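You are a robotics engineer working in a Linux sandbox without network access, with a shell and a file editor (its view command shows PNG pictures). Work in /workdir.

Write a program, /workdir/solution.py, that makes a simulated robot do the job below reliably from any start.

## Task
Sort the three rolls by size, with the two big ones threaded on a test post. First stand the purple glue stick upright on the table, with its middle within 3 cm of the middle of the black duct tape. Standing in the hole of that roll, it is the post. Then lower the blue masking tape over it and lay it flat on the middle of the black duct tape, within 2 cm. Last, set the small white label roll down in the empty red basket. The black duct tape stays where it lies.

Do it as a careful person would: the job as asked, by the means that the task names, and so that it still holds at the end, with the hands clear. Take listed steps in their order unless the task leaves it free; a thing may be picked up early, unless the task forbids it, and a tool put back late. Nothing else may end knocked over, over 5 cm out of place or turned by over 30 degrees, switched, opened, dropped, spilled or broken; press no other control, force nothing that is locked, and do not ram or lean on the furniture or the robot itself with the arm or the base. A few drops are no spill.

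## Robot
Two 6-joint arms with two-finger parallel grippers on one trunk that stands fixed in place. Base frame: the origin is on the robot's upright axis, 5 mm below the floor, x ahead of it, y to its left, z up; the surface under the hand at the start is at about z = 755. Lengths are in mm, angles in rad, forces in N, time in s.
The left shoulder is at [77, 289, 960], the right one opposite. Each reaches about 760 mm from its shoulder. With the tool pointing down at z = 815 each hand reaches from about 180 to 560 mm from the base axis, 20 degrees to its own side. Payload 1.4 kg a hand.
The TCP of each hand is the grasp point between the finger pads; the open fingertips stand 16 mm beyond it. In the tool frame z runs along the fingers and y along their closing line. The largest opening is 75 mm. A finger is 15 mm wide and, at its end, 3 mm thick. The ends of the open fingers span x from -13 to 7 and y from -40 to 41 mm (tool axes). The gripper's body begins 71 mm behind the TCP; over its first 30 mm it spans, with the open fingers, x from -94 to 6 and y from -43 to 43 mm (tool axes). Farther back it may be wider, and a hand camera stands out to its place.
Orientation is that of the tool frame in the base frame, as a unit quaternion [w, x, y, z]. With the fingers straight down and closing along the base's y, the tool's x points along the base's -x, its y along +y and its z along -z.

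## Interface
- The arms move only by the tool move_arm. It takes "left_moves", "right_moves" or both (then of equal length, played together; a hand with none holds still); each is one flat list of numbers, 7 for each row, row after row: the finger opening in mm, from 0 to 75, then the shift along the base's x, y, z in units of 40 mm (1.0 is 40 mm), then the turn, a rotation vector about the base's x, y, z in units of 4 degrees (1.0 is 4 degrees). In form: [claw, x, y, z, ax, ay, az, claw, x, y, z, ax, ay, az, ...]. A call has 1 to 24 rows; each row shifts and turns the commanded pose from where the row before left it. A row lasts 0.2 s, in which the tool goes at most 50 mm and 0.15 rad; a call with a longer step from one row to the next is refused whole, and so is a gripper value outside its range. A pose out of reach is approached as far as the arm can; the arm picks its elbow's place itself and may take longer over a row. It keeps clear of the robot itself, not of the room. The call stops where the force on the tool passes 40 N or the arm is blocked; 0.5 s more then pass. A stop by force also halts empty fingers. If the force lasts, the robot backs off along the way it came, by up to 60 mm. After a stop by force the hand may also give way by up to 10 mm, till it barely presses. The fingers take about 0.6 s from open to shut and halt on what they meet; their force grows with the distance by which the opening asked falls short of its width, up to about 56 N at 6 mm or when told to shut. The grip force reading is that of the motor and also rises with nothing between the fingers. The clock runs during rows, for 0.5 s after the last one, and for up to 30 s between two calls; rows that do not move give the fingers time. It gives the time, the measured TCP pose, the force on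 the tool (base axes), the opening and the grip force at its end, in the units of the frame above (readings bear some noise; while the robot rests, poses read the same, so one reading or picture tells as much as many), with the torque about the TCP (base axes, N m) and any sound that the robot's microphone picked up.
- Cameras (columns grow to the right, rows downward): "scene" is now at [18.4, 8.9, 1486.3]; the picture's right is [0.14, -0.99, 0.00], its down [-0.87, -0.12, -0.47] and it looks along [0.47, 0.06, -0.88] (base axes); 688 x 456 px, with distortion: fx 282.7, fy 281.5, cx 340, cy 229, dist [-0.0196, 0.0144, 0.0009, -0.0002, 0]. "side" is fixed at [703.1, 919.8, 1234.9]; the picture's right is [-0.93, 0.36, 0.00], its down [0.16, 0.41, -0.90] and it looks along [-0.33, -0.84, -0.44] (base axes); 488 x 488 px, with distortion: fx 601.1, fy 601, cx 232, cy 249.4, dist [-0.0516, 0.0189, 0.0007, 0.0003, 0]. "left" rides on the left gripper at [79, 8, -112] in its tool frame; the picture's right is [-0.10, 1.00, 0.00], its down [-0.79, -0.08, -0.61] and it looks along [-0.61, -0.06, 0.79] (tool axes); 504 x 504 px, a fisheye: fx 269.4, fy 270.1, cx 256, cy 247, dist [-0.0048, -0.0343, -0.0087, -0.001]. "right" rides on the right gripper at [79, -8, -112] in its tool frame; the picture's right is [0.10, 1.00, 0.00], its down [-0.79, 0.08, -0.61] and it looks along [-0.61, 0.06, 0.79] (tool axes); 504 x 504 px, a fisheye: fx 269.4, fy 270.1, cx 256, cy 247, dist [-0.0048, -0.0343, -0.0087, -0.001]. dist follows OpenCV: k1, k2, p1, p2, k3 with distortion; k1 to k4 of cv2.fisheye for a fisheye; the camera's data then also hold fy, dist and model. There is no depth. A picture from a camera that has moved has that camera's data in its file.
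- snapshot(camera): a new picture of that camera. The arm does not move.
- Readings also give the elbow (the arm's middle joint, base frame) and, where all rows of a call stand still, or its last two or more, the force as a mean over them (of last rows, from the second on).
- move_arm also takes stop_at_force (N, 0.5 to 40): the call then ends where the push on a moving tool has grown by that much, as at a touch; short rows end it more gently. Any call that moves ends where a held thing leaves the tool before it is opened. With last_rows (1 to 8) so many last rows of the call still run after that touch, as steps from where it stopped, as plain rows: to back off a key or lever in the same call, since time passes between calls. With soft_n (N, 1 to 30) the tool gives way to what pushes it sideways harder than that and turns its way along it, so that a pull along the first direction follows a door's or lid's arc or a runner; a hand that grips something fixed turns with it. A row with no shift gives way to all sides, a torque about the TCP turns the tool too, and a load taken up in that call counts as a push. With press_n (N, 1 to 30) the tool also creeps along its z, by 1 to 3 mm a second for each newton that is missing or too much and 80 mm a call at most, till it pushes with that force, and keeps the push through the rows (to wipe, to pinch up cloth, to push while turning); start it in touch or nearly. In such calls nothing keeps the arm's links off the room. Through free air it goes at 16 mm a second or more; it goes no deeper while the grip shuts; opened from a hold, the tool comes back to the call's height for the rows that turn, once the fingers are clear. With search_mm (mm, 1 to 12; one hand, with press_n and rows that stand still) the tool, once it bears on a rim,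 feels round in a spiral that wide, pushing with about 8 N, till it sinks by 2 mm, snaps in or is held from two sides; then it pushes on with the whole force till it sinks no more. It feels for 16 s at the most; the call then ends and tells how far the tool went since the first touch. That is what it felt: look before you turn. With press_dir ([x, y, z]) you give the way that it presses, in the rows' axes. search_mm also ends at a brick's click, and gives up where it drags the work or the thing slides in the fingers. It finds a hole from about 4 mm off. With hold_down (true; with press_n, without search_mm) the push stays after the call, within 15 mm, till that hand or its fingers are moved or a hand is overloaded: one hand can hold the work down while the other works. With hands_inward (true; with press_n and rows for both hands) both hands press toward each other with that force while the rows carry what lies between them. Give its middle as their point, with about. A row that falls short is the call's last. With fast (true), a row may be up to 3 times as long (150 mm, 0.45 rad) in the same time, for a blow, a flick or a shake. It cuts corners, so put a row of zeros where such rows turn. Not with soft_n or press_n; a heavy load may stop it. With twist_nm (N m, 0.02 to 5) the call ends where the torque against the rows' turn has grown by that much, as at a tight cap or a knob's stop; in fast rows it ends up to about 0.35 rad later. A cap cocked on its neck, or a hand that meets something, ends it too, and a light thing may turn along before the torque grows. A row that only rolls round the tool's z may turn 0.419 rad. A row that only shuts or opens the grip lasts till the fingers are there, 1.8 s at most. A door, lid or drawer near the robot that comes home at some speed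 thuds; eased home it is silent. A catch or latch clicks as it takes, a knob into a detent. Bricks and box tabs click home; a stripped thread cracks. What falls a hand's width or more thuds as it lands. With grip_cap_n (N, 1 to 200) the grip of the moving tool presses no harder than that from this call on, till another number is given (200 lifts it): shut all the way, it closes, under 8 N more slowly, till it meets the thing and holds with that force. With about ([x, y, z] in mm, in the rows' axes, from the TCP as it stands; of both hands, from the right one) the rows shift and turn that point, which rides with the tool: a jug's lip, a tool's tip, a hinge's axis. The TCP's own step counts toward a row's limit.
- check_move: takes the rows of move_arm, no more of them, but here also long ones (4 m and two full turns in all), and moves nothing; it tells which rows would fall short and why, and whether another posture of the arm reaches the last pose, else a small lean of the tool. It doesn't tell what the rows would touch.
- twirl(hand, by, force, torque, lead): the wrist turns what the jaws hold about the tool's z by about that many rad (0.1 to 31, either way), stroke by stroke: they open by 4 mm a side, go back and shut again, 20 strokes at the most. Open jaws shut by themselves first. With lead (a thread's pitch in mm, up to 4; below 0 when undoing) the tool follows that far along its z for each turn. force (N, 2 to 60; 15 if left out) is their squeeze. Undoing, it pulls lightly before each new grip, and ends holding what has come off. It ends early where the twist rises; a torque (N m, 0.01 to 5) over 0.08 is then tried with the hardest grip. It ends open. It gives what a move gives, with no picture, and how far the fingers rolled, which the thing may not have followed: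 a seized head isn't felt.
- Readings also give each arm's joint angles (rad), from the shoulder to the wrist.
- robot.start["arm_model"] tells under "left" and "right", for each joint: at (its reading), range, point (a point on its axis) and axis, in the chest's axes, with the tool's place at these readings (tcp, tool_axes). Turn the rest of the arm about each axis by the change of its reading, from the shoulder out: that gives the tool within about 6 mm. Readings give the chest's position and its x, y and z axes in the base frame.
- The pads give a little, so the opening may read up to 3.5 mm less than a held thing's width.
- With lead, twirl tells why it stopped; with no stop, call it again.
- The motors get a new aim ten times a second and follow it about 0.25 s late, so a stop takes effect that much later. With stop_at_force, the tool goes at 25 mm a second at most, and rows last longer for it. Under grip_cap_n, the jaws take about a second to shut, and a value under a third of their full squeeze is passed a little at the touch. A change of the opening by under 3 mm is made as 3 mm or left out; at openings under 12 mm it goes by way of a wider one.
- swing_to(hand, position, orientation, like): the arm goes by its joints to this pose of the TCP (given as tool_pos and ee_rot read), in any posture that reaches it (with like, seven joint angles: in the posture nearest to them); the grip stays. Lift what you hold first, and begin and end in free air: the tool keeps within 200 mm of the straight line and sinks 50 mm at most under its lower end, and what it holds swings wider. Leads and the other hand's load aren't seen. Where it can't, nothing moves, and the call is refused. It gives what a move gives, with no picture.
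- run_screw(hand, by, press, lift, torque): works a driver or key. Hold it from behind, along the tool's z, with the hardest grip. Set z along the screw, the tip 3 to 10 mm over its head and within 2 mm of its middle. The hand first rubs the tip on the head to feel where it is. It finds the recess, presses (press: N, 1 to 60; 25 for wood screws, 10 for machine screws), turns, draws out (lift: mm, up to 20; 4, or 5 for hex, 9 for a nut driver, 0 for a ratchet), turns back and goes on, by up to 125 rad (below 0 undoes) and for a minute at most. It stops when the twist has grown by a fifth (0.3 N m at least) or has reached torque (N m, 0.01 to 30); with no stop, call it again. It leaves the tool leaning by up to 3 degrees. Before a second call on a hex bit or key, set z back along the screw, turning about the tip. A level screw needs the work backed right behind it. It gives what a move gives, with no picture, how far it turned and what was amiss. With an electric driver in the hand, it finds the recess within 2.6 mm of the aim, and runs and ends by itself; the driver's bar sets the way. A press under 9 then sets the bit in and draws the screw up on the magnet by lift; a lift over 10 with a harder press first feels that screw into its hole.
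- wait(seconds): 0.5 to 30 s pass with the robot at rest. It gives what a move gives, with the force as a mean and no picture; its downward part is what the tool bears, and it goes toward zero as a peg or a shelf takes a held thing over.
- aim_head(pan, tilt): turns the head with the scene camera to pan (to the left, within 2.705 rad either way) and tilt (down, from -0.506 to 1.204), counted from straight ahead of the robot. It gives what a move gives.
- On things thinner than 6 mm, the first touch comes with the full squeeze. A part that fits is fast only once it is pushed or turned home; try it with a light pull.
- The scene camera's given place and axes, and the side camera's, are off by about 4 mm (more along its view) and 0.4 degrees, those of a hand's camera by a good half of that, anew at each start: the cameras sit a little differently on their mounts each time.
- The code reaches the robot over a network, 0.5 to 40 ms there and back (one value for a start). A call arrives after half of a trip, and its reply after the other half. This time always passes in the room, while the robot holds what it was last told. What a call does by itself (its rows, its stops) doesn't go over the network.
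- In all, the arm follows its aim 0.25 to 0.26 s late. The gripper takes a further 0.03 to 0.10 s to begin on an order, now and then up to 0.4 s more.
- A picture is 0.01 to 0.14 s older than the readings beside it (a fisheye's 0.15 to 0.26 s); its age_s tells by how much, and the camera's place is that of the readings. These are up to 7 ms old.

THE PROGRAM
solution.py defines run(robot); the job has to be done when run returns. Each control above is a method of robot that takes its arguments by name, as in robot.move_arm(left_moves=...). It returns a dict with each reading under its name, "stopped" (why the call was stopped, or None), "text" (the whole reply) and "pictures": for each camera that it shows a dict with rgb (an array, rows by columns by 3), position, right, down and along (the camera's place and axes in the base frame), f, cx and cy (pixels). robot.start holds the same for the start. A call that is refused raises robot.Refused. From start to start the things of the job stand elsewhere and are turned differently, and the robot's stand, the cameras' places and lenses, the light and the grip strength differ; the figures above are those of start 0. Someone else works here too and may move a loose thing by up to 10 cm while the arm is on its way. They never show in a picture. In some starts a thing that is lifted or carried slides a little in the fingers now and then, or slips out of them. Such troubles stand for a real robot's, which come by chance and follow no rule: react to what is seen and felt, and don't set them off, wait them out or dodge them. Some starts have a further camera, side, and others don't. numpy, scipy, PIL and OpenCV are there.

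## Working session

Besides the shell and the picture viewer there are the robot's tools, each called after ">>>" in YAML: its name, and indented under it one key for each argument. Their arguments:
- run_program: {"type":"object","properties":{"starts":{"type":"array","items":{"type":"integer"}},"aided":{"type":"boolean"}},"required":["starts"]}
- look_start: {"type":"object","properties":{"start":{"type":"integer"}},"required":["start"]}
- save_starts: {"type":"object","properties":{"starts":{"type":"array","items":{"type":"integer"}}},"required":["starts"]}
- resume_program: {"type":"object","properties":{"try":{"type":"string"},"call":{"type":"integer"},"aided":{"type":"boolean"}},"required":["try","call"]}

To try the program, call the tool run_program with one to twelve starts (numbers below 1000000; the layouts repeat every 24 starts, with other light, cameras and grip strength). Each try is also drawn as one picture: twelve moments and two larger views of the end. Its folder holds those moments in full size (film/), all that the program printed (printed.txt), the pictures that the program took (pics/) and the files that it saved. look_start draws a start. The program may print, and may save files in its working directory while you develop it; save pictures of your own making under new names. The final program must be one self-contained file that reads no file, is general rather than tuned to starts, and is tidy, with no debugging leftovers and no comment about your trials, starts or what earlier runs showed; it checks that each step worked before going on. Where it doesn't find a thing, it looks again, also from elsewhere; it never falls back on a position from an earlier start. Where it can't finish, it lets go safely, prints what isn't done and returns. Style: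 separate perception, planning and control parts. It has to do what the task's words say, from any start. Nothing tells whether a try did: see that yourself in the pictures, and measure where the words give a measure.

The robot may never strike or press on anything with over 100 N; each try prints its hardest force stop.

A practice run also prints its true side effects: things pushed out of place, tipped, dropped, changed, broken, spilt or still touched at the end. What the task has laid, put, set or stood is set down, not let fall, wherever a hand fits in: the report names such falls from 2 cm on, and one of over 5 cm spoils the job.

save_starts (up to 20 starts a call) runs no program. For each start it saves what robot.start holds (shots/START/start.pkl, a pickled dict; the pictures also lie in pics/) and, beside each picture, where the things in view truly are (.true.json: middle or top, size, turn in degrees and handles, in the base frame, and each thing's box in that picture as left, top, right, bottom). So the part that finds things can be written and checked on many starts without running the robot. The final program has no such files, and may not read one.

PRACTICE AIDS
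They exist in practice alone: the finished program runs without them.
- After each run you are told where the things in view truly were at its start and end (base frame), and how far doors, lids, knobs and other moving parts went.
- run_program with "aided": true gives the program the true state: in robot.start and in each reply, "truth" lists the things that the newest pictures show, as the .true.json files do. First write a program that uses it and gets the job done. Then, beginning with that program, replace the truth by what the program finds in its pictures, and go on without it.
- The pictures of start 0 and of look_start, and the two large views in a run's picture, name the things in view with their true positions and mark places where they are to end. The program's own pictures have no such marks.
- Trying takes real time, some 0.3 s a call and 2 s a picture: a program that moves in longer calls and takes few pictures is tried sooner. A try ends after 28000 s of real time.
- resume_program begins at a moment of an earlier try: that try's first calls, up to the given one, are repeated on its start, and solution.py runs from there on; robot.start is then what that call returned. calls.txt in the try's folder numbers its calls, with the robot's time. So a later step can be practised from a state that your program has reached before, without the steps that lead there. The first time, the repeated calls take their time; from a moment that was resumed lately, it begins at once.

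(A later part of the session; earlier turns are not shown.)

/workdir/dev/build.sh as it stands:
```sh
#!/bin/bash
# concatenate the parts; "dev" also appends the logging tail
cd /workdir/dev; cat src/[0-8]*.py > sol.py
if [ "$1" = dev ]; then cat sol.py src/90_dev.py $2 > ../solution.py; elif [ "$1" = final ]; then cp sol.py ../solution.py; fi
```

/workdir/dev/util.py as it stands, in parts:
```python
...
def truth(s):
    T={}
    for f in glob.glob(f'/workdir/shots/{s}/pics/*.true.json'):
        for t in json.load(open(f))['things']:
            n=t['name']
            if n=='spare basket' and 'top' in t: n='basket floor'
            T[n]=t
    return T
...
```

```bash
cd /workdir; cat dev/src/10_perception.py; cat dev/util.py dev/viz.py dev/kin.py dev/geo.py
```

```text
# ======================================================================================
# Perception: fit the outlines of the models to pictures
# ======================================================================================

class Lens:
    """Maps between directions in a camera's frame and pixels."""

    def __init__(self, data):
        self.focus = np.array([data["f"], data.get("fy", data["f"])], float)
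        self.centre = np.array([data["cx"], data["cy"]], float)
        self.fisheye = data.get("model") == "fisheye"
        self.dist = np.asarray(data.get("dist", np.zeros(5)), float)
        self.widest = (58 if self.fisheye else 62) * DEG

    def project(self, points):
        across = np.maximum(np.hypot(points[..., 0], points[..., 1]), 1e-9)
        angle = np.minimum(np.arctan2(across, points[..., 2]), 75 * DEG)
        if self.fisheye:
            radius = angle * np.polyval(np.r_[self.dist[::-1], 1], angle ** 2)
            return points[..., :2] * (radius / across)[..., None] * self.focus + self.centre
        k1, k2, p1, p2, k3 = self.dist
        x, y = (points[..., k] * np.tan(angle) / across for k in (0, 1))
        r2 = x * x + y * y
        gain = np.polyval([k3, k2, k1, 1], r2)
        flat = np.stack([x * gain + 2 * p1 * x * y + p2 * (r2 + 2 * x * x),
                         y * gain + 2 * p2 * x * y + p1 * (r2 + 2 * y * y)], -1)
        return flat * self.focus + self.centre

    def ray(self, pixel):
        undistort = cv2.fisheye.undistortPoints if self.fisheye else cv2.undistortPoints
        flat = ((np.asarray(pixel, float) - self.centre) / self.focus).reshape(1, 1, 2)
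        return unit(np.r_[undistort(flat, np.eye(3), self.dist).ravel(), 1])


def ramp(value, low, high):
    return np.clip((value - low) / (high - low), 0, 1)


def colour_channels(rgb):
    """The channels BLUE to LIGHT, scaled so that a clear edge is a step of about 1."""
    r, g, b = cv2.split(cv2.GaussianBlur(rgb, (0, 0), 0.8) + 4)
    reddish, bluish = np.log(r / g), np.log(b / g)
    red = ramp(reddish, 0.3, 0.7) * (bluish < 0.2)
    return [ramp(np.minimum(bluish, -1.5 * reddish), 0.08, 0.28),
            ramp(np.minimum(bluish, 2 * reddish), 0.08, 0.28),
            cv2.morphologyEx(red, cv2.MORPH_CLOSE, np.ones((7, 7), np.uint8)),
            -np.log(np.maximum(1.5 * r + 0.5 * g - b, 0.5 * g)) / 0.5,
            np.log(b) / 0.4,
            np.log(r + g) / 0.4]


def sample(image, pixels):
    """Values of an image at a two-dimensional array of pixels."""
    return cv2.remap(image, pixels.astype(np.float32), None, cv2.INTER_LINEAR,
                     borderMode=cv2.BORDER_REPLICATE)


class Picture:
    """A picture, the pose of its camera and a mask of where the robot blocks the view."""

    def __init__(self, data):
        self.lens = Lens(data)
        axes = np.array([data["right"], data["down"], data["along"]], float).T
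        self.eye = Pose(np.array(data["position"], float), Rotation.from_matrix(axes).as_matrix())
        self.rgb = cv2.GaussianBlur(np.asarray(data["rgb"], np.float32), (0, 0), 0.6)
        self.channels = colour_channels(self.rgb)
        rim = self.lens.project(np.array([np.sin(self.lens.widest), 0, np.cos(self.lens.widest)]))
        rows, columns = np.indices(self.rgb.shape[:2])
        off_centre = np.hypot(columns - self.lens.centre[0], rows - self.lens.centre[1])
        self.blocked = (off_centre > length(rim - self.lens.centre)).astype(np.uint8)

    def project(self, points):
        return self.lens.project(self.eye.to_local(points))

    def scale(self, point):
        """Pixels per mm at a point."""
        return self.lens.focus[0] / length(point - self.eye.p)

    def point_at(self, pixel, height):
        """Where the ray of a pixel comes down to a height; None if it hardly sinks."""
        ray = self.eye.R @ self.lens.ray(pixel)
        if ray[2] > -0.15 or height >= self.eye.p[2]:
            return None
        return self.eye.p + ray * (height - self.eye.p[2]) / ray[2]

    def block(self, points):
        """Mark what lies behind the convex body around these points as not seen."""
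        hull = cv2.convexHull(np.round(self.project(points)).astype(np.int32))
        cv2.fillConvexPoly(self.blocked, hull, 1)

    def shows(self, pixels):
        rows, columns = self.blocked.shape
        u, v = np.round(pixels[..., 0]).astype(int), np.round(pixels[..., 1]).astype(int)
        inside = (u > 2) & (v > 2) & (u < columns - 3) & (v < rows - 3)
        return inside & (self.blocked[v.clip(0, rows - 1), u.clip(0, columns - 1)] == 0)

    def find_edges(self, pixels, normals, channels, reach):
        """Along each normal, the offset of the nearest clear fall of its channel, and how clear it is."""
        steps = int(2 * reach) + 1
        offsets = np.arange(-steps - 4, steps + 5) / 2
        probes = pixels[:, None] + offsets[None, :, None] * normals[:, None]
        profile = np.empty(probes.shape[:2], np.float32)
        for channel in np.unique(channels):
            profile[channels == channel] = sample(self.channels[channel], probes[channels == channel])
        fall = np.clip(profile[:, :-8] - profile[:, 8:], 0, 1)
        sideways = normals[:, None, ::-1] * [1, -1]
        colour = sum(sample(self.rgb, probes + k * sideways) for k in (-1, 0, 1))
        sharp = np.linalg.norm(colour[:, 2:-6] - colour[:, 6:-2], axis=-1)
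        offsets = offsets[4:-4]
        nearness = 1 / (1 + (offsets / reach) ** 2)
        peak = np.zeros_like(sharp, bool)
        peak[:, 1:-1] = (sharp[:, 1:-1] >= sharp[:, :-2]) & (sharp[:, 1:-1] > sharp[:, 2:])
        merit = peak * fall * np.sqrt(sharp) * nearness * self.shows(probes[:, 4:-4])
        each, best = np.arange(len(pixels)), merit.argmax(1).clip(1, len(offsets) - 2)
        before, at, after = (sharp[each, best + k] for k in (-1, 0, 1))
        between = np.clip((after - before) / np.maximum(2 * (2 * at - before - after), 1e-6), -0.5, 0.5)
        return offsets[best] + between / 2, fall[each, best] * (merit[each, best] > 0)


@dataclass(frozen=True, eq=False)
class Fit:
    """How well a body explains a picture."""
    body: Body
    matched: float        # length in pixels of its outline that lies on edges
    shown: float          # length in pixels of its outline that is not hidden
    whole: float
    spread: np.ndarray    # covariance of its shift and its turn

    @property
    def quality(self):
        return self.matched / max(self.shown, 1)

    @property
    def merit(self):
        return self.matched - 0.5 * (self.shown - self.matched)


def unhidden(points, eye, bodies):
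    """Which points show from eye past the bodies."""
    clear = np.ones(len(points), bool)
    rays = unit(eye - points)
    for body in bodies:
        size = np.hypot(body.shape.radius, body.shape.height / 2)
        nearest = np.einsum("ij,ij->i", body.pose.p - points, rays)
        close = np.linalg.norm(points + nearest[:, None] * rays - body.pose.p, axis=1) < size
        if close.any():
            reach = np.clip(nearest[close, None] + np.linspace(-size, size, 25), 3, length(eye - points[0]))
            probes = points[close, None] + reach[..., None] * rays[close, None]
            clear[close] &= body.distance(probes).min(1) > 0.5
    return clear


def fit_outline(picture, guess, shift_doubt, turn_doubt, reach=12.0, others=()):
    """Move a guessed body until its outline lies on the picture's edges.

    The doubts say how far off the guess may be, along and about each axis. Edges are first sought
    within reach (mm), then ever more narrowly. The other bodies may hide parts of it.
    """
    prior = np.diag(1 / np.r_[np.broadcast_to(shift_doubt, 3), np.broadcast_to(turn_doubt, 3)] ** 2)
    shape, pose = guess.shape, guess.pose
    scale = picture.scale(pose.p)
    for width in [*np.geomspace(np.clip(reach * scale, 3, 30), 2, 6), 2, 2]:
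        outline = shape.outline(pose.to_local(picture.eye.p), 3 / scale)
        points = pose.to_base(outline.points)
        pixels = picture.project(points)
        slopes = np.stack([picture.project(points + d) - pixels for d in np.eye(3) / 10], -1) * 10
        steps = np.einsum("nij,nj->ni", slopes, outline.steps @ pose.R.T)
        normals = unit(steps[:, ::-1] * [1, -1])
        normals *= np.sign(np.einsum("ni,nij,nj->n", normals, slopes, outline.outward @ pose.R.T))[:, None]
        spans = np.linalg.norm(steps, axis=1)
        shown = spans * (picture.shows(pixels) & unhidden(points, picture.eye.p, others))
        misses, clarity = picture.find_edges(pixels, normals, outline.channels, width)
        pulls = np.einsum("ni,nij->nj", normals, slopes)
        pulls = np.hstack([pulls, np.cross(points - pose.p, pulls)])
        moved = np.r_[pose.p - guess.pose.p, turn_vector(pose.R @ guess.pose.R.T)]
        step = np.zeros(6)
        for tolerance in (width, width / 2, width / 3, width / 3):
            weights = shown / 3 * ramp(clarity, 0.1, 0.6) / (1 + ((misses - pulls @ step) / tolerance) ** 2) ** 2
            firmness = pulls.T @ (weights[:, None] * pulls) + prior * (width / 2) ** 2
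            step = np.linalg.solve(firmness, pulls.T @ (weights * misses) - prior @ moved * (width / 2) ** 2)
        pose = Pose(pose.p + step[:3], turn(step[3:]) @ pose.R)
    matched = shown[(clarity > 0.2) & (np.abs(misses - pulls @ step) < 1.2)].sum()
    return Fit(Body(shape, pose), matched, shown.sum(), spans.sum(), np.linalg.inv(firmness))


import json,glob,pickle,numpy as np,cv2
def truth(s):
    T={}
    for f in glob.glob(f'/workdir/shots/{s}/pics/*.true.json'):
        for t in json.load(open(f))['things']:
            n=t['name']
            if n=='spare basket' and 'top' in t: n='basket floor'
            T[n]=t
    return T
def start(s): return pickle.load(open(f'/workdir/shots/{s}/start.pkl','rb'))
def sheet(ims,cols,path):
    h=max(i.shape[0] for i in ims); w=max(i.shape[1] for i in ims)
    rows=(len(ims)+cols-1)//cols
    S=np.zeros((rows*h,cols*w,3),np.uint8)
    for k,i in enumerate(ims):
        S[k//cols*h:k//cols*h+i.shape[0],k%cols*w:k%cols*w+i.shape[1]]=i
    cv2.imwrite(path,S[...,::-1])
from sol import *
from util import *
np.set_printoptions(precision=1,suppress=True,linewidth=200)
NAMES={'glue stick':STICK,'masking tape':MASKING,'duct tape':DUCT,'spare label roll':LABEL}
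def true_bodies(T):
    if isinstance(T,list): T={t['name']:t for t in T if 'centre' in t}
    out={}
    for n,sh in NAMES.items():
        if n not in T: continue
        c=np.array(T[n]['centre']); ax=UP
        if T[n]['tilt']==0: c[2]=(c[2]+sum(T[n]['foot_top_z']))/3
        if sh is STICK:
            if 'glue stick cap' in T and T[n]['tilt']>0: ax=unit(np.array(T['glue stick cap']['centre'])-c)
            c=c+6.5*ax
        out[sh]=Body(sh,Pose.along(c,ax))
    return out
def draw(pic,bodies,k=2,g=.65,text='',blocked=True):
    im=cv2.resize((255*(pic.rgb.clip(0,255)/255.)**g).astype(np.uint8),None,fx=k,fy=k,interpolation=cv2.INTER_CUBIC)
    if blocked:
        cs,_=cv2.findContours(cv2.resize(pic.blocked,None,fx=k,fy=k,interpolation=0),cv2.RETR_LIST,cv2.CHAIN_APPROX_NONE); cv2.drawContours(im,cs,-1,(255,120,0),1)
    for b in bodies:
        o=b.shape.outline(b.pose.to_local(pic.eye.p),3/pic.scale(b.pose.p))
        for u in pic.project(b.pose.to_base(o.points)):
            u=(u+.5)*k-.5; cv2.circle(im,(int(round(u[0])),int(round(u[1]))),0 if k<3 else 1,(0,255,0),-1)
    cv2.putText(im,text,(5,16),0,.5,(255,255,0),1)
    return im
import numpy as np
from scipy.spatial.transform import Rotation as Rot
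UP=np.array([0,0,1.])
def unit(v): v=np.asarray(v,float); return v/np.linalg.norm(v,axis=-1,keepdims=True)
class Kin:
    def __init__(s,start,h):
        m=start['arm_model'][h]; s.m=m
        s.chest=np.array(start['chest position'])
        s.P=np.array(m['point'])+s.chest; s.A=np.array(m['axis']); s.at=np.array(m['at'])
        s.tcp=np.array(m['tcp'])+s.chest; s.R=Rot.from_matrix(np.array(m['tool_axes']).T).as_matrix()
    def fk(s,q):
        p=s.tcp.copy(); R=s.R.copy()
        for j in (6,5,4,3,1,0):
            T=Rot.from_rotvec(unit(s.A[j])*(q[j]-s.at[j])).as_matrix()
            p=s.P[j]+T@(p-s.P[j]); R=T@R
        return p,R
    def ik(s,p,R,q0):
        from scipy.optimize import least_squares
        def f(q):
            a,b=s.fk(q); return np.r_[a-p,200*Rot.from_matrix(b@R.T).as_rotvec(),q[2]]
        return least_squares(f,q0).x
def quat(q): return Rot.from_quat([*q[1:],q[0]]).as_matrix()
import numpy as np, cv2
from scipy.spatial.transform import Rotation as Rot
class Cam:
    def __init__(s,p):
        s.rgb=p['rgb']; s.p=np.array(p['position'],float)
        R=np.array([p['right'],p['down'],p['along']],float).T
        s.R=Rot.from_matrix(R).as_matrix()
        s.f=np.array([p['f'],p.get('fy',p['f'])]); s.c=np.array([p['cx'],p['cy']]); s.d=np.array(p['dist']); s.fish=p['model']=='fisheye'
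    def proj(s,P,R=None,p=None):
        R=s.R if R is None else R; p=s.p if p is None else p
        q=(np.asarray(P,float)-p)@R
        if s.fish:
            r=np.hypot(q[...,0],q[...,1]); th=np.arctan2(r,q[...,2]); t2=th*th
            td=th*(1+t2*(s.d[0]+t2*(s.d[1]+t2*(s.d[2]+t2*s.d[3]))))
            xy=q[...,:2]*(td/np.maximum(r,1e-9))[...,None]
        else:
            x=q[...,0]/q[...,2];y=q[...,1]/q[...,2];r2=x*x+y*y;k1,k2,p1,p2,k3=s.d
            g=1+r2*(k1+r2*(k2+r2*k3))
            xy=np.stack([x*g+2*p1*x*y+p2*(r2+2*x*x),y*g+p1*(r2+2*y*y)+2*p2*x*y],-1)
        return xy*s.f+s.c
def circ(c,r,n=60):
    a=np.linspace(0,2*np.pi,n,endpoint=False)
    return np.asarray(c,float)+r*np.stack([np.cos(a),np.sin(a),0*a],1)
def overlay(cam,T,k=2,g=.7,R=None,p=None):
    im=cv2.resize((255*(cam.rgb/255.)**g).astype(np.uint8),None,fx=k,fy=k,interpolation=cv2.INTER_CUBIC)
    for n,rs in [('masking tape',(56,38)),('duct tape',(57.5,38)),('spare label roll',(34,12.5)),('glue stick cap',(12,)),('glue stick',(12,))]:
        if n not in T: continue
        t=T[n]
        z=t['foot_top_z'][0 if n=='glue stick' else 1]
        for r in rs:
            for u in cam.proj(circ([*t['centre'][:2],z],r),R,p):
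                u=(u+.5)*k-.5
                cv2.circle(im,(int(round(u[0])),int(round(u[1]))),0,(0,255,0),-1)
    return im
```

```bash
cd /workdir; cat solution.py; cat dev/t1.py dev/t2.py
```

```text
import numpy as np, pickle, time
from scipy.spatial.transform import Rotation as Rot
np.set_printoptions(precision=1,suppress=True,linewidth=150)
LOG=[]
def quat(q): return Rot.from_quat([*q[1:],q[0]]).as_matrix()
DOWN=np.diag([-1.,1,-1])
def ori(yaw,pitch=0): return Rot.from_euler('ZY',[yaw,-pitch],degrees=True).as_matrix()@DOWN
class Arm:
    def __init__(s,robot,h):
        s.robot=robot; s.h=h; s.read(robot.start); s.ap=s.p.copy(); s.aR=s.R.copy(); s.g=75
    def read(s,r):
        s.r=r; s.p=np.array(r[s.h+'_tool_pos']); s.R=quat(r[s.h+'_ee_rot'])
    def go(s,p=None,R=None,g=None,step=30,tag='',hold=0,**kw):
        p=s.ap if p is None else np.array(p,float); R=s.aR if R is None else R
        if g is not None: s.g=g
        d=p-s.ap; w=Rot.from_matrix(R@s.aR.T).as_rotvec()
        n=int(max(1,np.ceil(np.linalg.norm(d)/step),np.ceil(np.linalg.norm(w)/.13)))
        rows=[[s.g,*(d/40/n),*(np.degrees(w)/4/n)]]*n+[[s.g,0,0,0,0,0,0]]*hold
        for k in range(0,len(rows),24):
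            r=s.robot.move_arm(**{s.h+'_moves':[float(x) for row in rows[k:k+24] for x in row]},**kw)
        s.read(r); s.ap=p; s.aR=R
        extra=[k+': '+str(v) for k,v in r.items() if not any(k.startswith(x) for x in ('left_','right_','chest','head','t','pictures','stopped','left joints','right joints'))]
        print(tag,s.h,'aim',p,'err',s.p-p,np.degrees(Rot.from_matrix(s.R@R.T).as_rotvec()),'F',r[s.h+'_force'],'g',r[s.h+'_grip_width'],r[s.h+'_grasp_force'],r['stopped'],extra)
        LOG.append(('move',s.h,tag,p,R,{k:v for k,v in r.items() if k!='pictures'}))
        if r['stopped'] or any('out of reach' in e for e in extra): s.ap=s.p.copy(); s.aR=s.R.copy()
    def fine(s,p,R=None,**kw):
        s.go(p,R,**kw)
        for k in range(2):
            e=np.array(p)-s.p
            if np.abs(e).max()<1.5: break
            s.go(s.ap+e,tag='  fine')
    def snap(s,tag,cams=None):
        for c in cams or [s.h]:
            r=s.robot.snapshot(camera=c)
            LOG.append(('snap',s.h,tag,c,r['pictures'][c],r.get('truth'),{k:v for k,v in s.r.items() if k!='pictures'}))
        for t in r.get('truth',[]):
            if 'centre' in t: TR[t['name']]=t
        print('   snap',tag,[(t['name'],t['centre'],t['tilt']) for t in r.get('truth',[]) if 'tilt' in t and 'basket' not in t['name']])
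TR={}
def pos(n): return np.array([*TR[n]['centre'][:2],TR[n]['foot_top_z'][0]])
def Z(z): return np.array([0,0,z])
def run(robot):
    for t in robot.start['truth']:
        if 'centre' in t: TR[t['name']]=t
    LOG.append(('start',dict(robot.start)))
    try: main(robot,Arm(robot,'left'),Arm(robot,'right'))
    finally: pickle.dump(LOG,open('log.pkl','wb'))
def main(robot,L,R):
    L.go([250,450,990],ori(20),tag='park')
    G=pos('glue stick');D=pos('duct tape');B=pos('masking tape');W=pos('spare label roll')
    R.go(G+Z(170),ori(25),tag='over'); R.snap('g170')
    for g in (50,25,0):
        R.go(g=g); R.snap('open%d'%g,['right','side'])
    R.go(g=60)
    R.fine(G+Z(125),tag='hover'); R.snap('g125')
    R.fine(G+Z(72),tag='down',step=10); R.snap('g72',['side','right'])
    R.go(g=0,grip_cap_n=20,tag='close'); R.snap('gclosed')
    R.go(R.ap+Z(70),tag='lift',step=15); R.snap('glift')
    R.fine(D+Z(142),tag='carry',step=20); R.snap('gover',['side','right'])
    R.go(R.ap+Z(-45),step=10,tag='lower'); R.snap('glow')
    for k in range(9):
        R.go(R.ap+Z(-4),tag='touch')
    R.snap('gtouch')
    R.go(g=45,tag='open'); R.snap('gopen')
    R.go(R.ap+Z(90),tag='up',step=15); R.snap('gup')
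    P=B+[0,-47,0]
    R.go(P+Z(150),ori(0),tag='over'); R.snap('b150')
    R.fine(P+Z(60),tag='hover'); R.snap('b60')
    R.fine(P+Z(22),tag='down',step=10); R.snap('b22',['side','right'])
    R.go(g=0,grip_cap_n=200,tag='close'); R.snap('bclosed')
    R.go(R.ap+Z(120),tag='lift',step=15); R.snap('blift')
    P=D+[0,-47,0]
    R.fine(P+Z(142),tag='carry',step=20); R.snap('bover',['side','right'])
    R.go(R.ap+Z(-45),step=10,tag='lower'); R.snap('blow')
    for k in range(9):
        R.go(R.ap+Z(-4),tag='touch')
    R.snap('btouch')
    R.go(g=28,tag='open'); R.snap('bopen')
    R.go(R.ap+Z(90),tag='up',step=15); R.snap('bup')
    R.go([250,-450,990],ori(-20),tag='park')
    L.go(W+Z(150),ori(0),tag='over'); L.snap('w150')
    L.fine(W+Z(85),tag='hover'); L.snap('w85',['side','left'])
    for g in (50,25,0):
        L.go(g=g); L.snap('open%d'%g)
from viz import *
import time
L=pickle.load(open('../runs/003_start0/log.pkl','rb'))
ims=[]
for x in L:
    if x[0]!='snap' or x[3]!=x[1] or x[2].startswith('open'): continue
    pic=Picture(x[4]); TB=true_bodies(x[5]); F=[]
    print(x[2])
    for sh,b in TB.items():
        t=time.time(); f=fit_outline(pic,b,20,5*DEG,15,[o for o in TB.values() if o is not b]); F.append(f.body)
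        print('   %-13s'%sh.name,f.body.pose.p-b.pose.p,f.body.pose.axis[:2]/DEG,'q %.2f shown %.2f'%(f.quality,f.shown/f.whole),np.sqrt(np.diag(f.spread))*[1,1,1,57,57,57],'%.3f'%(time.time()-t))
    ims.append(draw(pic,F,2,text=x[2])[:660,170:840])
sheet([ims[i] for i in (1,2,5,8,11,14,15,17,21)],3,'a.png')
from viz import *
from kin import quat
from scipy.optimize import least_squares
np.set_printoptions(precision=2)
class F:
    def __init__(s,g,par): s.g=g; s.par=par
    def polys(s):
        a=s.par
        outer=np.array([[a[0],a[1],a[9]-3],[a[0],a[2],a[10]],[a[0],a[3],-46]])
        inner=np.array([[a[4],a[5],a[9]-3],[a[6],a[7],-36]])
        tip=np.array([[a[0],1.0,a[9]],[a[0],1.6,a[9]]])
        return [(p+[0,s.g/2,0])*[1,sg,1] for sg in (1,-1) for p in (outer,inner,tip)]
    def outline(s,eye,sp):
        st=[]
        for p,o in zip(s.polys(),[(0,1,0),(0,-1,0),(0,0,1),(0,-1,0),(0,1,0),(0,0,1)]):
            for a,b in zip(p[:-1],p[1:]): st.append((BLACK,np.linspace(a,b,16 if o[2]==0 else 4),np.array(o,float)))
        return Outline(st)
D=[]
def add(pic,r,h,key):
    p=Picture(pic); p.eye=Pose(np.array(r[h+'_tool_pos']),quat(r[h+'_ee_rot'])).inverse()@p.eye; D.append((p,r[h+'_grip_width'],key))
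for s in range(20):
    d=start(s)
    for k,h in enumerate(('left','right')): add(d['pictures'][h],d,h,2*s+k)
for x in pickle.load(open('../runs/003_start0/log.pkl','rb')):
    if x[0]=='snap' and x[3]==x[1] and x[2] in('open50','open25','g170','g125','gup','w150'): add(x[4],x[6],x[1],int(x[1]=='right'))
par=np.array([6,3.5,6.5,21,-6,0.5,-40,2,0,14,-10.]); poses=np.zeros((40,6))
P=lambda v:Pose(v[:3],turn(v[3:]))
for it,reach in enumerate((12,6,3,2,2)):
    M=[]
    for p,g,k in D:
        o=F(g,par).outline(0,0); ps=P(poses[k]); pts=ps.to_base(o.points); u=p.project(pts)
        n=unit((p.project(pts+o.steps@ps.R.T*.1)-u)[:,::-1]*[1,-1]); n*=np.sign(((p.project(pts+o.outward*.1)-u)*n).sum(1))[:,None]
        m,c=p.find_edges(u,n,o.channels,reach); M.append((u+n*m[:,None],n,c>.3))
    def res(v):
        a=v[:11]; ps=v[11:].reshape(40,6); r=[(ps/[2,2,2,.004,.004,.004]).ravel()*1.5,[(a[0]-6.5)/.3,a[8]]]
        for (p,g,k),(e,n,ok) in zip(D,M):
            r.append(((p.project(P(ps[k]).to_base(F(g,a).outline(0,0).points))-e)*n).sum(1)*ok)
        return np.concatenate(r)
    from scipy.sparse import lil_matrix
    N=len(M[0][0]); S=lil_matrix((242+N*len(D),251))
    for i in range(240): S[i,11+i]=1
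    S[240:,:11]=1
    for i,(p,g,k) in enumerate(D): S[242+i*N:242+(i+1)*N,11+6*k:17+6*k]=1
    r=least_squares(res,np.r_[par,poses.ravel()],loss='soft_l1',jac_sparsity=S,x_scale='jac',max_nfev=25)
    par=r.x[:11]; poses=r.x[11:].reshape(40,6); print(par,np.sqrt(np.mean(r.fun[242:]**2)))
print(poses[0::2].mean(0)*[1,1,1,57,57,57],poses[1::2].mean(0)*[1,1,1,57,57,57],poses.std(0)*[1,1,1,57,57,57]); print(poses[:8]*[1,1,1,57,57,57])
print(r.fun[242:].reshape(len(D),-1).mean(0))
sheet([draw(D[i][0],[Body(F(D[i][1],par),P(poses[D[i][2]]))],3)[550:1100,200:1300] for i in (0,1,10,11,42,43)],2,'a.png')
```

```bash
cd /workdir/dev; ./build.sh; python t1.py | head -70; ls ../runs/003_start0 ../runs/003_start0/film; python - <<'E'
from util import *
np.set_printoptions(precision=0,suppress=True,linewidth=200)
for s in range(20):
    T=truth(s)
    print(s,*[n[:5]+str(np.array(T[n]['centre'][:2])) for n in ('glue stick','duct tape','masking tape','spare label roll','spare basket') if n in T], T['spare basket'].get('turn'),T['duct tape']['foot_top_z'])
print(T['spare basket'],T.get('basket floor'),T['sorting table'])
print(list(T))
E
```

```text
g170
   glue stick    [-7.8 -2.   8.5] [-2.3 -3.7] q 0.51 shown 1.00 [1.2 0.9 3.8 0.9 1.  5. ] 0.012
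   masking tape  [-6.7  7.6  9.3] [ 1.7 -1.6] q 0.99 shown 0.56 [0.3 0.6 1.4 0.8 1.  5. ] 0.012
   duct tape     [-17.    2.5   5.3] [5.4 2.4] q 1.00 shown 0.48 [0.7 0.6 2.  1.4 2.1 5. ] 0.013
   label roll    [ 2.3 10.4 10.2] [ 2.8 -2.7] q 0.91 shown 0.88 [0.6 2.3 1.8 0.8 0.8 5. ] 0.009
g125
   glue stick    [-5.  -1.8  9.6] [-3.5 -4.5] q 0.54 shown 1.00 [0.7 0.5 1.6 0.7 0.6 4.9] 0.012
   masking tape  [-4.3  9.  10.4] [ 0.8 -1.8] q 0.95 shown 0.46 [0.4 0.8 1.8 0.9 1.1 5. ] 0.013
   duct tape     [-14.3   3.8   5.8] [2.3 0.1] q 0.65 shown 0.40 [0.3 0.4 1.7 1.  0.9 5. ] 0.015
   label roll    [ 5.  20.   8.5] [ 2.7 -2. ] q 0.84 shown 0.42 [1.5 7.9 6.7 2.8 1.3 5. ] 0.010
g72
   glue stick    [-7.1 -5.   8.5] [ 0. -2.] q 0.65 shown 1.00 [0.2 0.3 0.5 0.4 0.4 5. ] 0.014
   masking tape  [-2.9  7.6 10.4] [ 0.6 -0.4] q 0.87 shown 0.30 [0.8 1.6 2.8 2.4 1.3 5. ] 0.014
   duct tape     [-12.5   4.2   6.2] [ 1.4 -1.6] q 0.47 shown 0.27 [0.3 1.5 3.5 1.9 0.9 5. ] 0.018
   label roll    [-2.9 -0.5  0. ] [0.1 0. ] q 0.05 shown 0.16 [ 4.  19.7 20.   5.   4.9  5. ] 0.010
gclosed
   glue stick    [-7.  -5.7  9.4] [-1.7 -1. ] q 0.70 shown 1.00 [0.2 0.2 0.4 0.4 0.3 5. ] 0.013
   masking tape  [-1.4  8.6  8.8] [-0.1 -0.8] q 0.84 shown 0.29 [0.8 1.6 2.8 2.3 1.4 5. ] 0.014
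   duct tape     [-11.3   2.4   4.4] [2.  1.2] q 0.48 shown 0.29 [0.3 0.9 2.4 1.4 0.7 5. ] 0.018
   label roll    [ 0.1 -3.2 -4.6] [ 0.  -0.1] q 0.05 shown 0.18 [ 3.2 16.5 12.   5.   5.   5. ] 0.010
glift
   glue stick    [-8.1 -5.5  9.9] [-0.7 -0.5] q 0.72 shown 1.00 [0.2 0.2 0.4 0.3 0.3 5. ] 0.013
   masking tape  [-4.5  9.2 13.2] [ 0.8 -1.8] q 0.95 shown 0.48 [0.4 0.8 1.8 0.9 1.1 5. ] 0.012
   duct tape     [-14.7   4.4   8.9] [2.8 0. ] q 0.69 shown 0.42 [0.3 0.4 1.3 0.9 0.7 5. ] 0.014
   label roll    [ 5.2 20.1 11.7] [ 2.1 -2.7] q 0.83 shown 0.42 [1.5 8.4 7.  2.7 1.2 5. ] 0.009
gover
   glue stick    [-8.6 -2.5  8.1] [-1.3 -1. ] q 0.71 shown 1.00 [0.2 0.2 0.4 0.3 0.3 5. ] 0.015
   masking tape  [ 0.6  4.8 11.5] [ 1.4 -1.8] q 0.97 shown 1.00 [0.1 0.5 0.6 0.4 0.5 5. ] 0.011
   duct tape     [-8.   1.6  5.4] [ 0.4 -1.7] q 0.87 shown 0.88 [0.2 0.2 0.3 0.6 0.6 5. ] 0.016
   label roll    [10.9 -1.  -5.5] [ 0.3 -2.3] q 0.32 shown 1.00 [0.9 5.5 2.9 2.9 2.3 5. ] 0.009
glow
   glue stick    [-8.4 -2.7  7.3] [-1.9 -1.1] q 0.69 shown 1.00 [0.2 0.2 0.4 0.4 0.4 5. ] 0.016
   masking tape  [0.8 4.5 9.3] [ 1.4 -1.8] q 0.97 shown 1.00 [0.1 0.5 0.5 0.3 0.4 5. ] 0.012
   duct tape     [-8.   1.1  3.6] [ 1.1 -1.5] q 0.81 shown 0.89 [0.2 0.1 0.2 0.4 0.4 5. ] 0.019
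   label roll    [12.1  3.6 13.5] [ 1.3 -1.7] q 0.82 shown 1.00 [0.6 4.4 1.7 0.8 0.8 5. ] 0.009
gtouch
   glue stick    [-8.2 -2.9 10.9] [-6.2 -2.7] q 0.62 shown 1.00 [0.3 0.2 0.5 0.7 0.4 4.9] 0.017
   masking tape  [ 1.5  2.8 10.6] [ 1.5 -1.8] q 0.96 shown 0.95 [0.1 0.4 0.4 0.3 0.4 5. ] 0.013
   duct tape     [-7.4 -0.7  4.9] [ 1.3 -1.5] q 0.77 shown 0.89 [0.1 0.1 0.1 0.3 0.3 5. ] 0.023
   label roll    [13.9 15.8 11.1] [ 2.1 -2.4] q 0.87 shown 0.80 [0.8 4.  1.3 0.8 1.1 5. ] 0.009
gopen
   glue stick    [-6.6 -5.2 11.6] [-3.8 -5.5] q 0.66 shown 1.00 [0.3 0.2 0.5 0.5 0.6 4.9] 0.017
   masking tape  [ 2.1  2.7 10.6] [ 1.5 -1.8] q 0.96 shown 0.94 [0.1 0.4 0.4 0.3 0.4 5. ] 0.013
   duct tape     [-7.  -0.8  4.8] [ 1.3 -1.4] q 0.73 shown 0.90 [0.1 0.1 0.1 0.3 0.3 5. ] 0.023
   label roll    [-7.3  2.8  3.7] [-2.2  2.4] q 0.25 shown 0.59 [ 2.9 18.8  5.9  2.6  2.6  5. ] 0.009
gup
   glue stick    [-11.8  -2.3  16.6] [-0.3 -1.8] q 0.57 shown 1.00 [0.6 0.5 2.5 0.9 1.3 5. ] 0.014
   masking tape  [-0.2  4.1 12.4] [ 1.5 -1.8] q 0.98 shown 1.00 [0.1 0.5 0.6 0.4 0.5 5. ] 0.012
   duct tape     [-9.2  0.8  6.3] [ 0.9 -1.4] q 0.91 shown 0.95 [0.2 0.2 0.3 0.5 0.5 5. ] 0.018
   label roll    [10.5 -2.7 -5.1] [ 0.2 -1.8] q 0.29 shown 1.00 [0.9 5.6 3.1 2.6 2.4 5. ] 0.010
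b150
   glue stick    [-15.2  -5.8  11.9] [-6.2  5.6] q 0.39 shown 1.00 [3.6 2.8 6.3 1.3 1.6 4.9] 0.013
   masking tape  [-9.9  3.4  7.9] [ 1.8 -1.3] q 0.98 shown 1.00 [0.1 0.1 0.4 0.6 0.5 5. ] 0.016
   duct tape     [-22.    6.5  14.2] [-3.1 -5.4] q 0.50 shown 0.92 [0.5 0.5 0.9 0.5 0.8 4.9] 0.019
   label roll    [ 3.7  1.3 10.6] [ 1.8 -1.5] q 0.87 shown 1.00 [0.8 1.7 1.2 0.6 0.5 5. ] 0.011
b60
   glue stick    [-15.5  -4.4   3.1] [-1.7  1.5] q 0.89 shown 0.76 [0.8 0.6 0.6 0.7 1.  5. ] 0.013
   masking tape  [-5.8  0.   7.4] [ 1.8 -1.4] q 0.88 shown 1.00 [0.1 0.1 0.2 0.3 0.3 5. ] 0.017
   duct tape     [-14.6  -3.5   1.5] [ 1.7 -1.4] q 0.65 shown 0.91 [0.3 0.4 0.4 0.3 0.3 5. ] 0.017
   label roll    [12.4  7.6  6.3] [ 1.2 -1.8] q 0.92 shown 0.72 [1.2 1.8 1.  0.5 0.7 5. ] 0.010
b22
   glue stick    [-15.4  -4.4   2.5] [ 0.9 -0.4] q 0.93 shown 0.59 [2.1 1.5 0.6 1.6 2.1 5. ] 0.014
   masking tape  [-4.2 -0.9  7.2] [ 1.8 -1.4] q 0.82 shown 1.00 [0.1 0.1 0.1 0.2 0.2 5. ] 0.020
   duct tape     [-13.5  -4.3   1.7] [ 1.7 -1.5] q 0.66 shown 0.91 [0.2 0.3 0.3 0.3 0.3 5. ] 0.022
   label roll    [16.2  9.3  6.8] [ 1.1 -1.7] q 1.00 shown 0.42 [1.8 2.6 1.4 1.1 1.2 5. ] 0.012
bclosed
   glue stick    [-15.5  -4.5   2.5] [ 1.  -0.4] q 0.94 shown 0.59 [2.  1.5 0.6 1.6 2.1 5. ] 0.014
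   masking tape  [-5.  -0.8  7. ] [ 1.8 -1.4] q 0.83 shown 1.00 [0.1 0.1 0.1 0.2 0.2 5. ] 0.026
   duct tape     [-13.2  -4.8   1.4] [ 1.7 -1.4] q 0.79 shown 0.91 [0.2 0.2 0.2 0.2 0.2 5. ] 0.023
   label roll    [15.8  8.8  7.1] [ 1.3 -1.7] q 1.00 shown 0.42 [1.7 2.5 1.3 1.  1.2 5. ] 0.010
../runs/003_start0:
calls.txt
film
film.png
log.pkl
pics
printed.txt
solution.py

../runs/003_start0/film:
00_0s.png
01_6s.png
02_12s.png
03_17s.png
04_23s.png
05_28s.png
06_39s.png
07_44s.png
08_50s.png
09_55s.png
10_61s.png
11_64s.png
0 glue [447. -84.] duct [ 334. -188.] maski[262. -34.] spare[298. 167.] spare[634. 264.] None [755.0, 803.0]
1 glue [505. -26.] duct [ 451. -129.] maski[ 290. -114.] spare[288. 279.] spare[685. 245.] None [757.0, 805.0]
2 glue [539. -71.] duct [ 577. -203.] maski[ 311. -148.] spare[317. 210.] spare[709. 188.] None [743.0, 791.0]
3 glue [445. -18.] duct [ 515. -124.] maski[285. -22.] spare[260. 229.] spare[652. 259.] None [746.0, 794.0]
4 glue [ 433. -185.] duct [ 373. -272.] maski[ 239. -283.] spare[276. 109.] spare[556. 162.] None [759.0, 807.0]
5 glue [ 445. -187.] duct [ 477. -272.] maski[ 219. -251.] spare[252. -26.] spare[599. 113.] None [754.0, 802.0]Exception ignored on flushing sys.stdout:
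BrokenPipeError: [Errno 32] Broken pipe
Traceback (most recent call last):
  File "<stdin>", line 5, in <module>
KeyError: 'spare basket'
```

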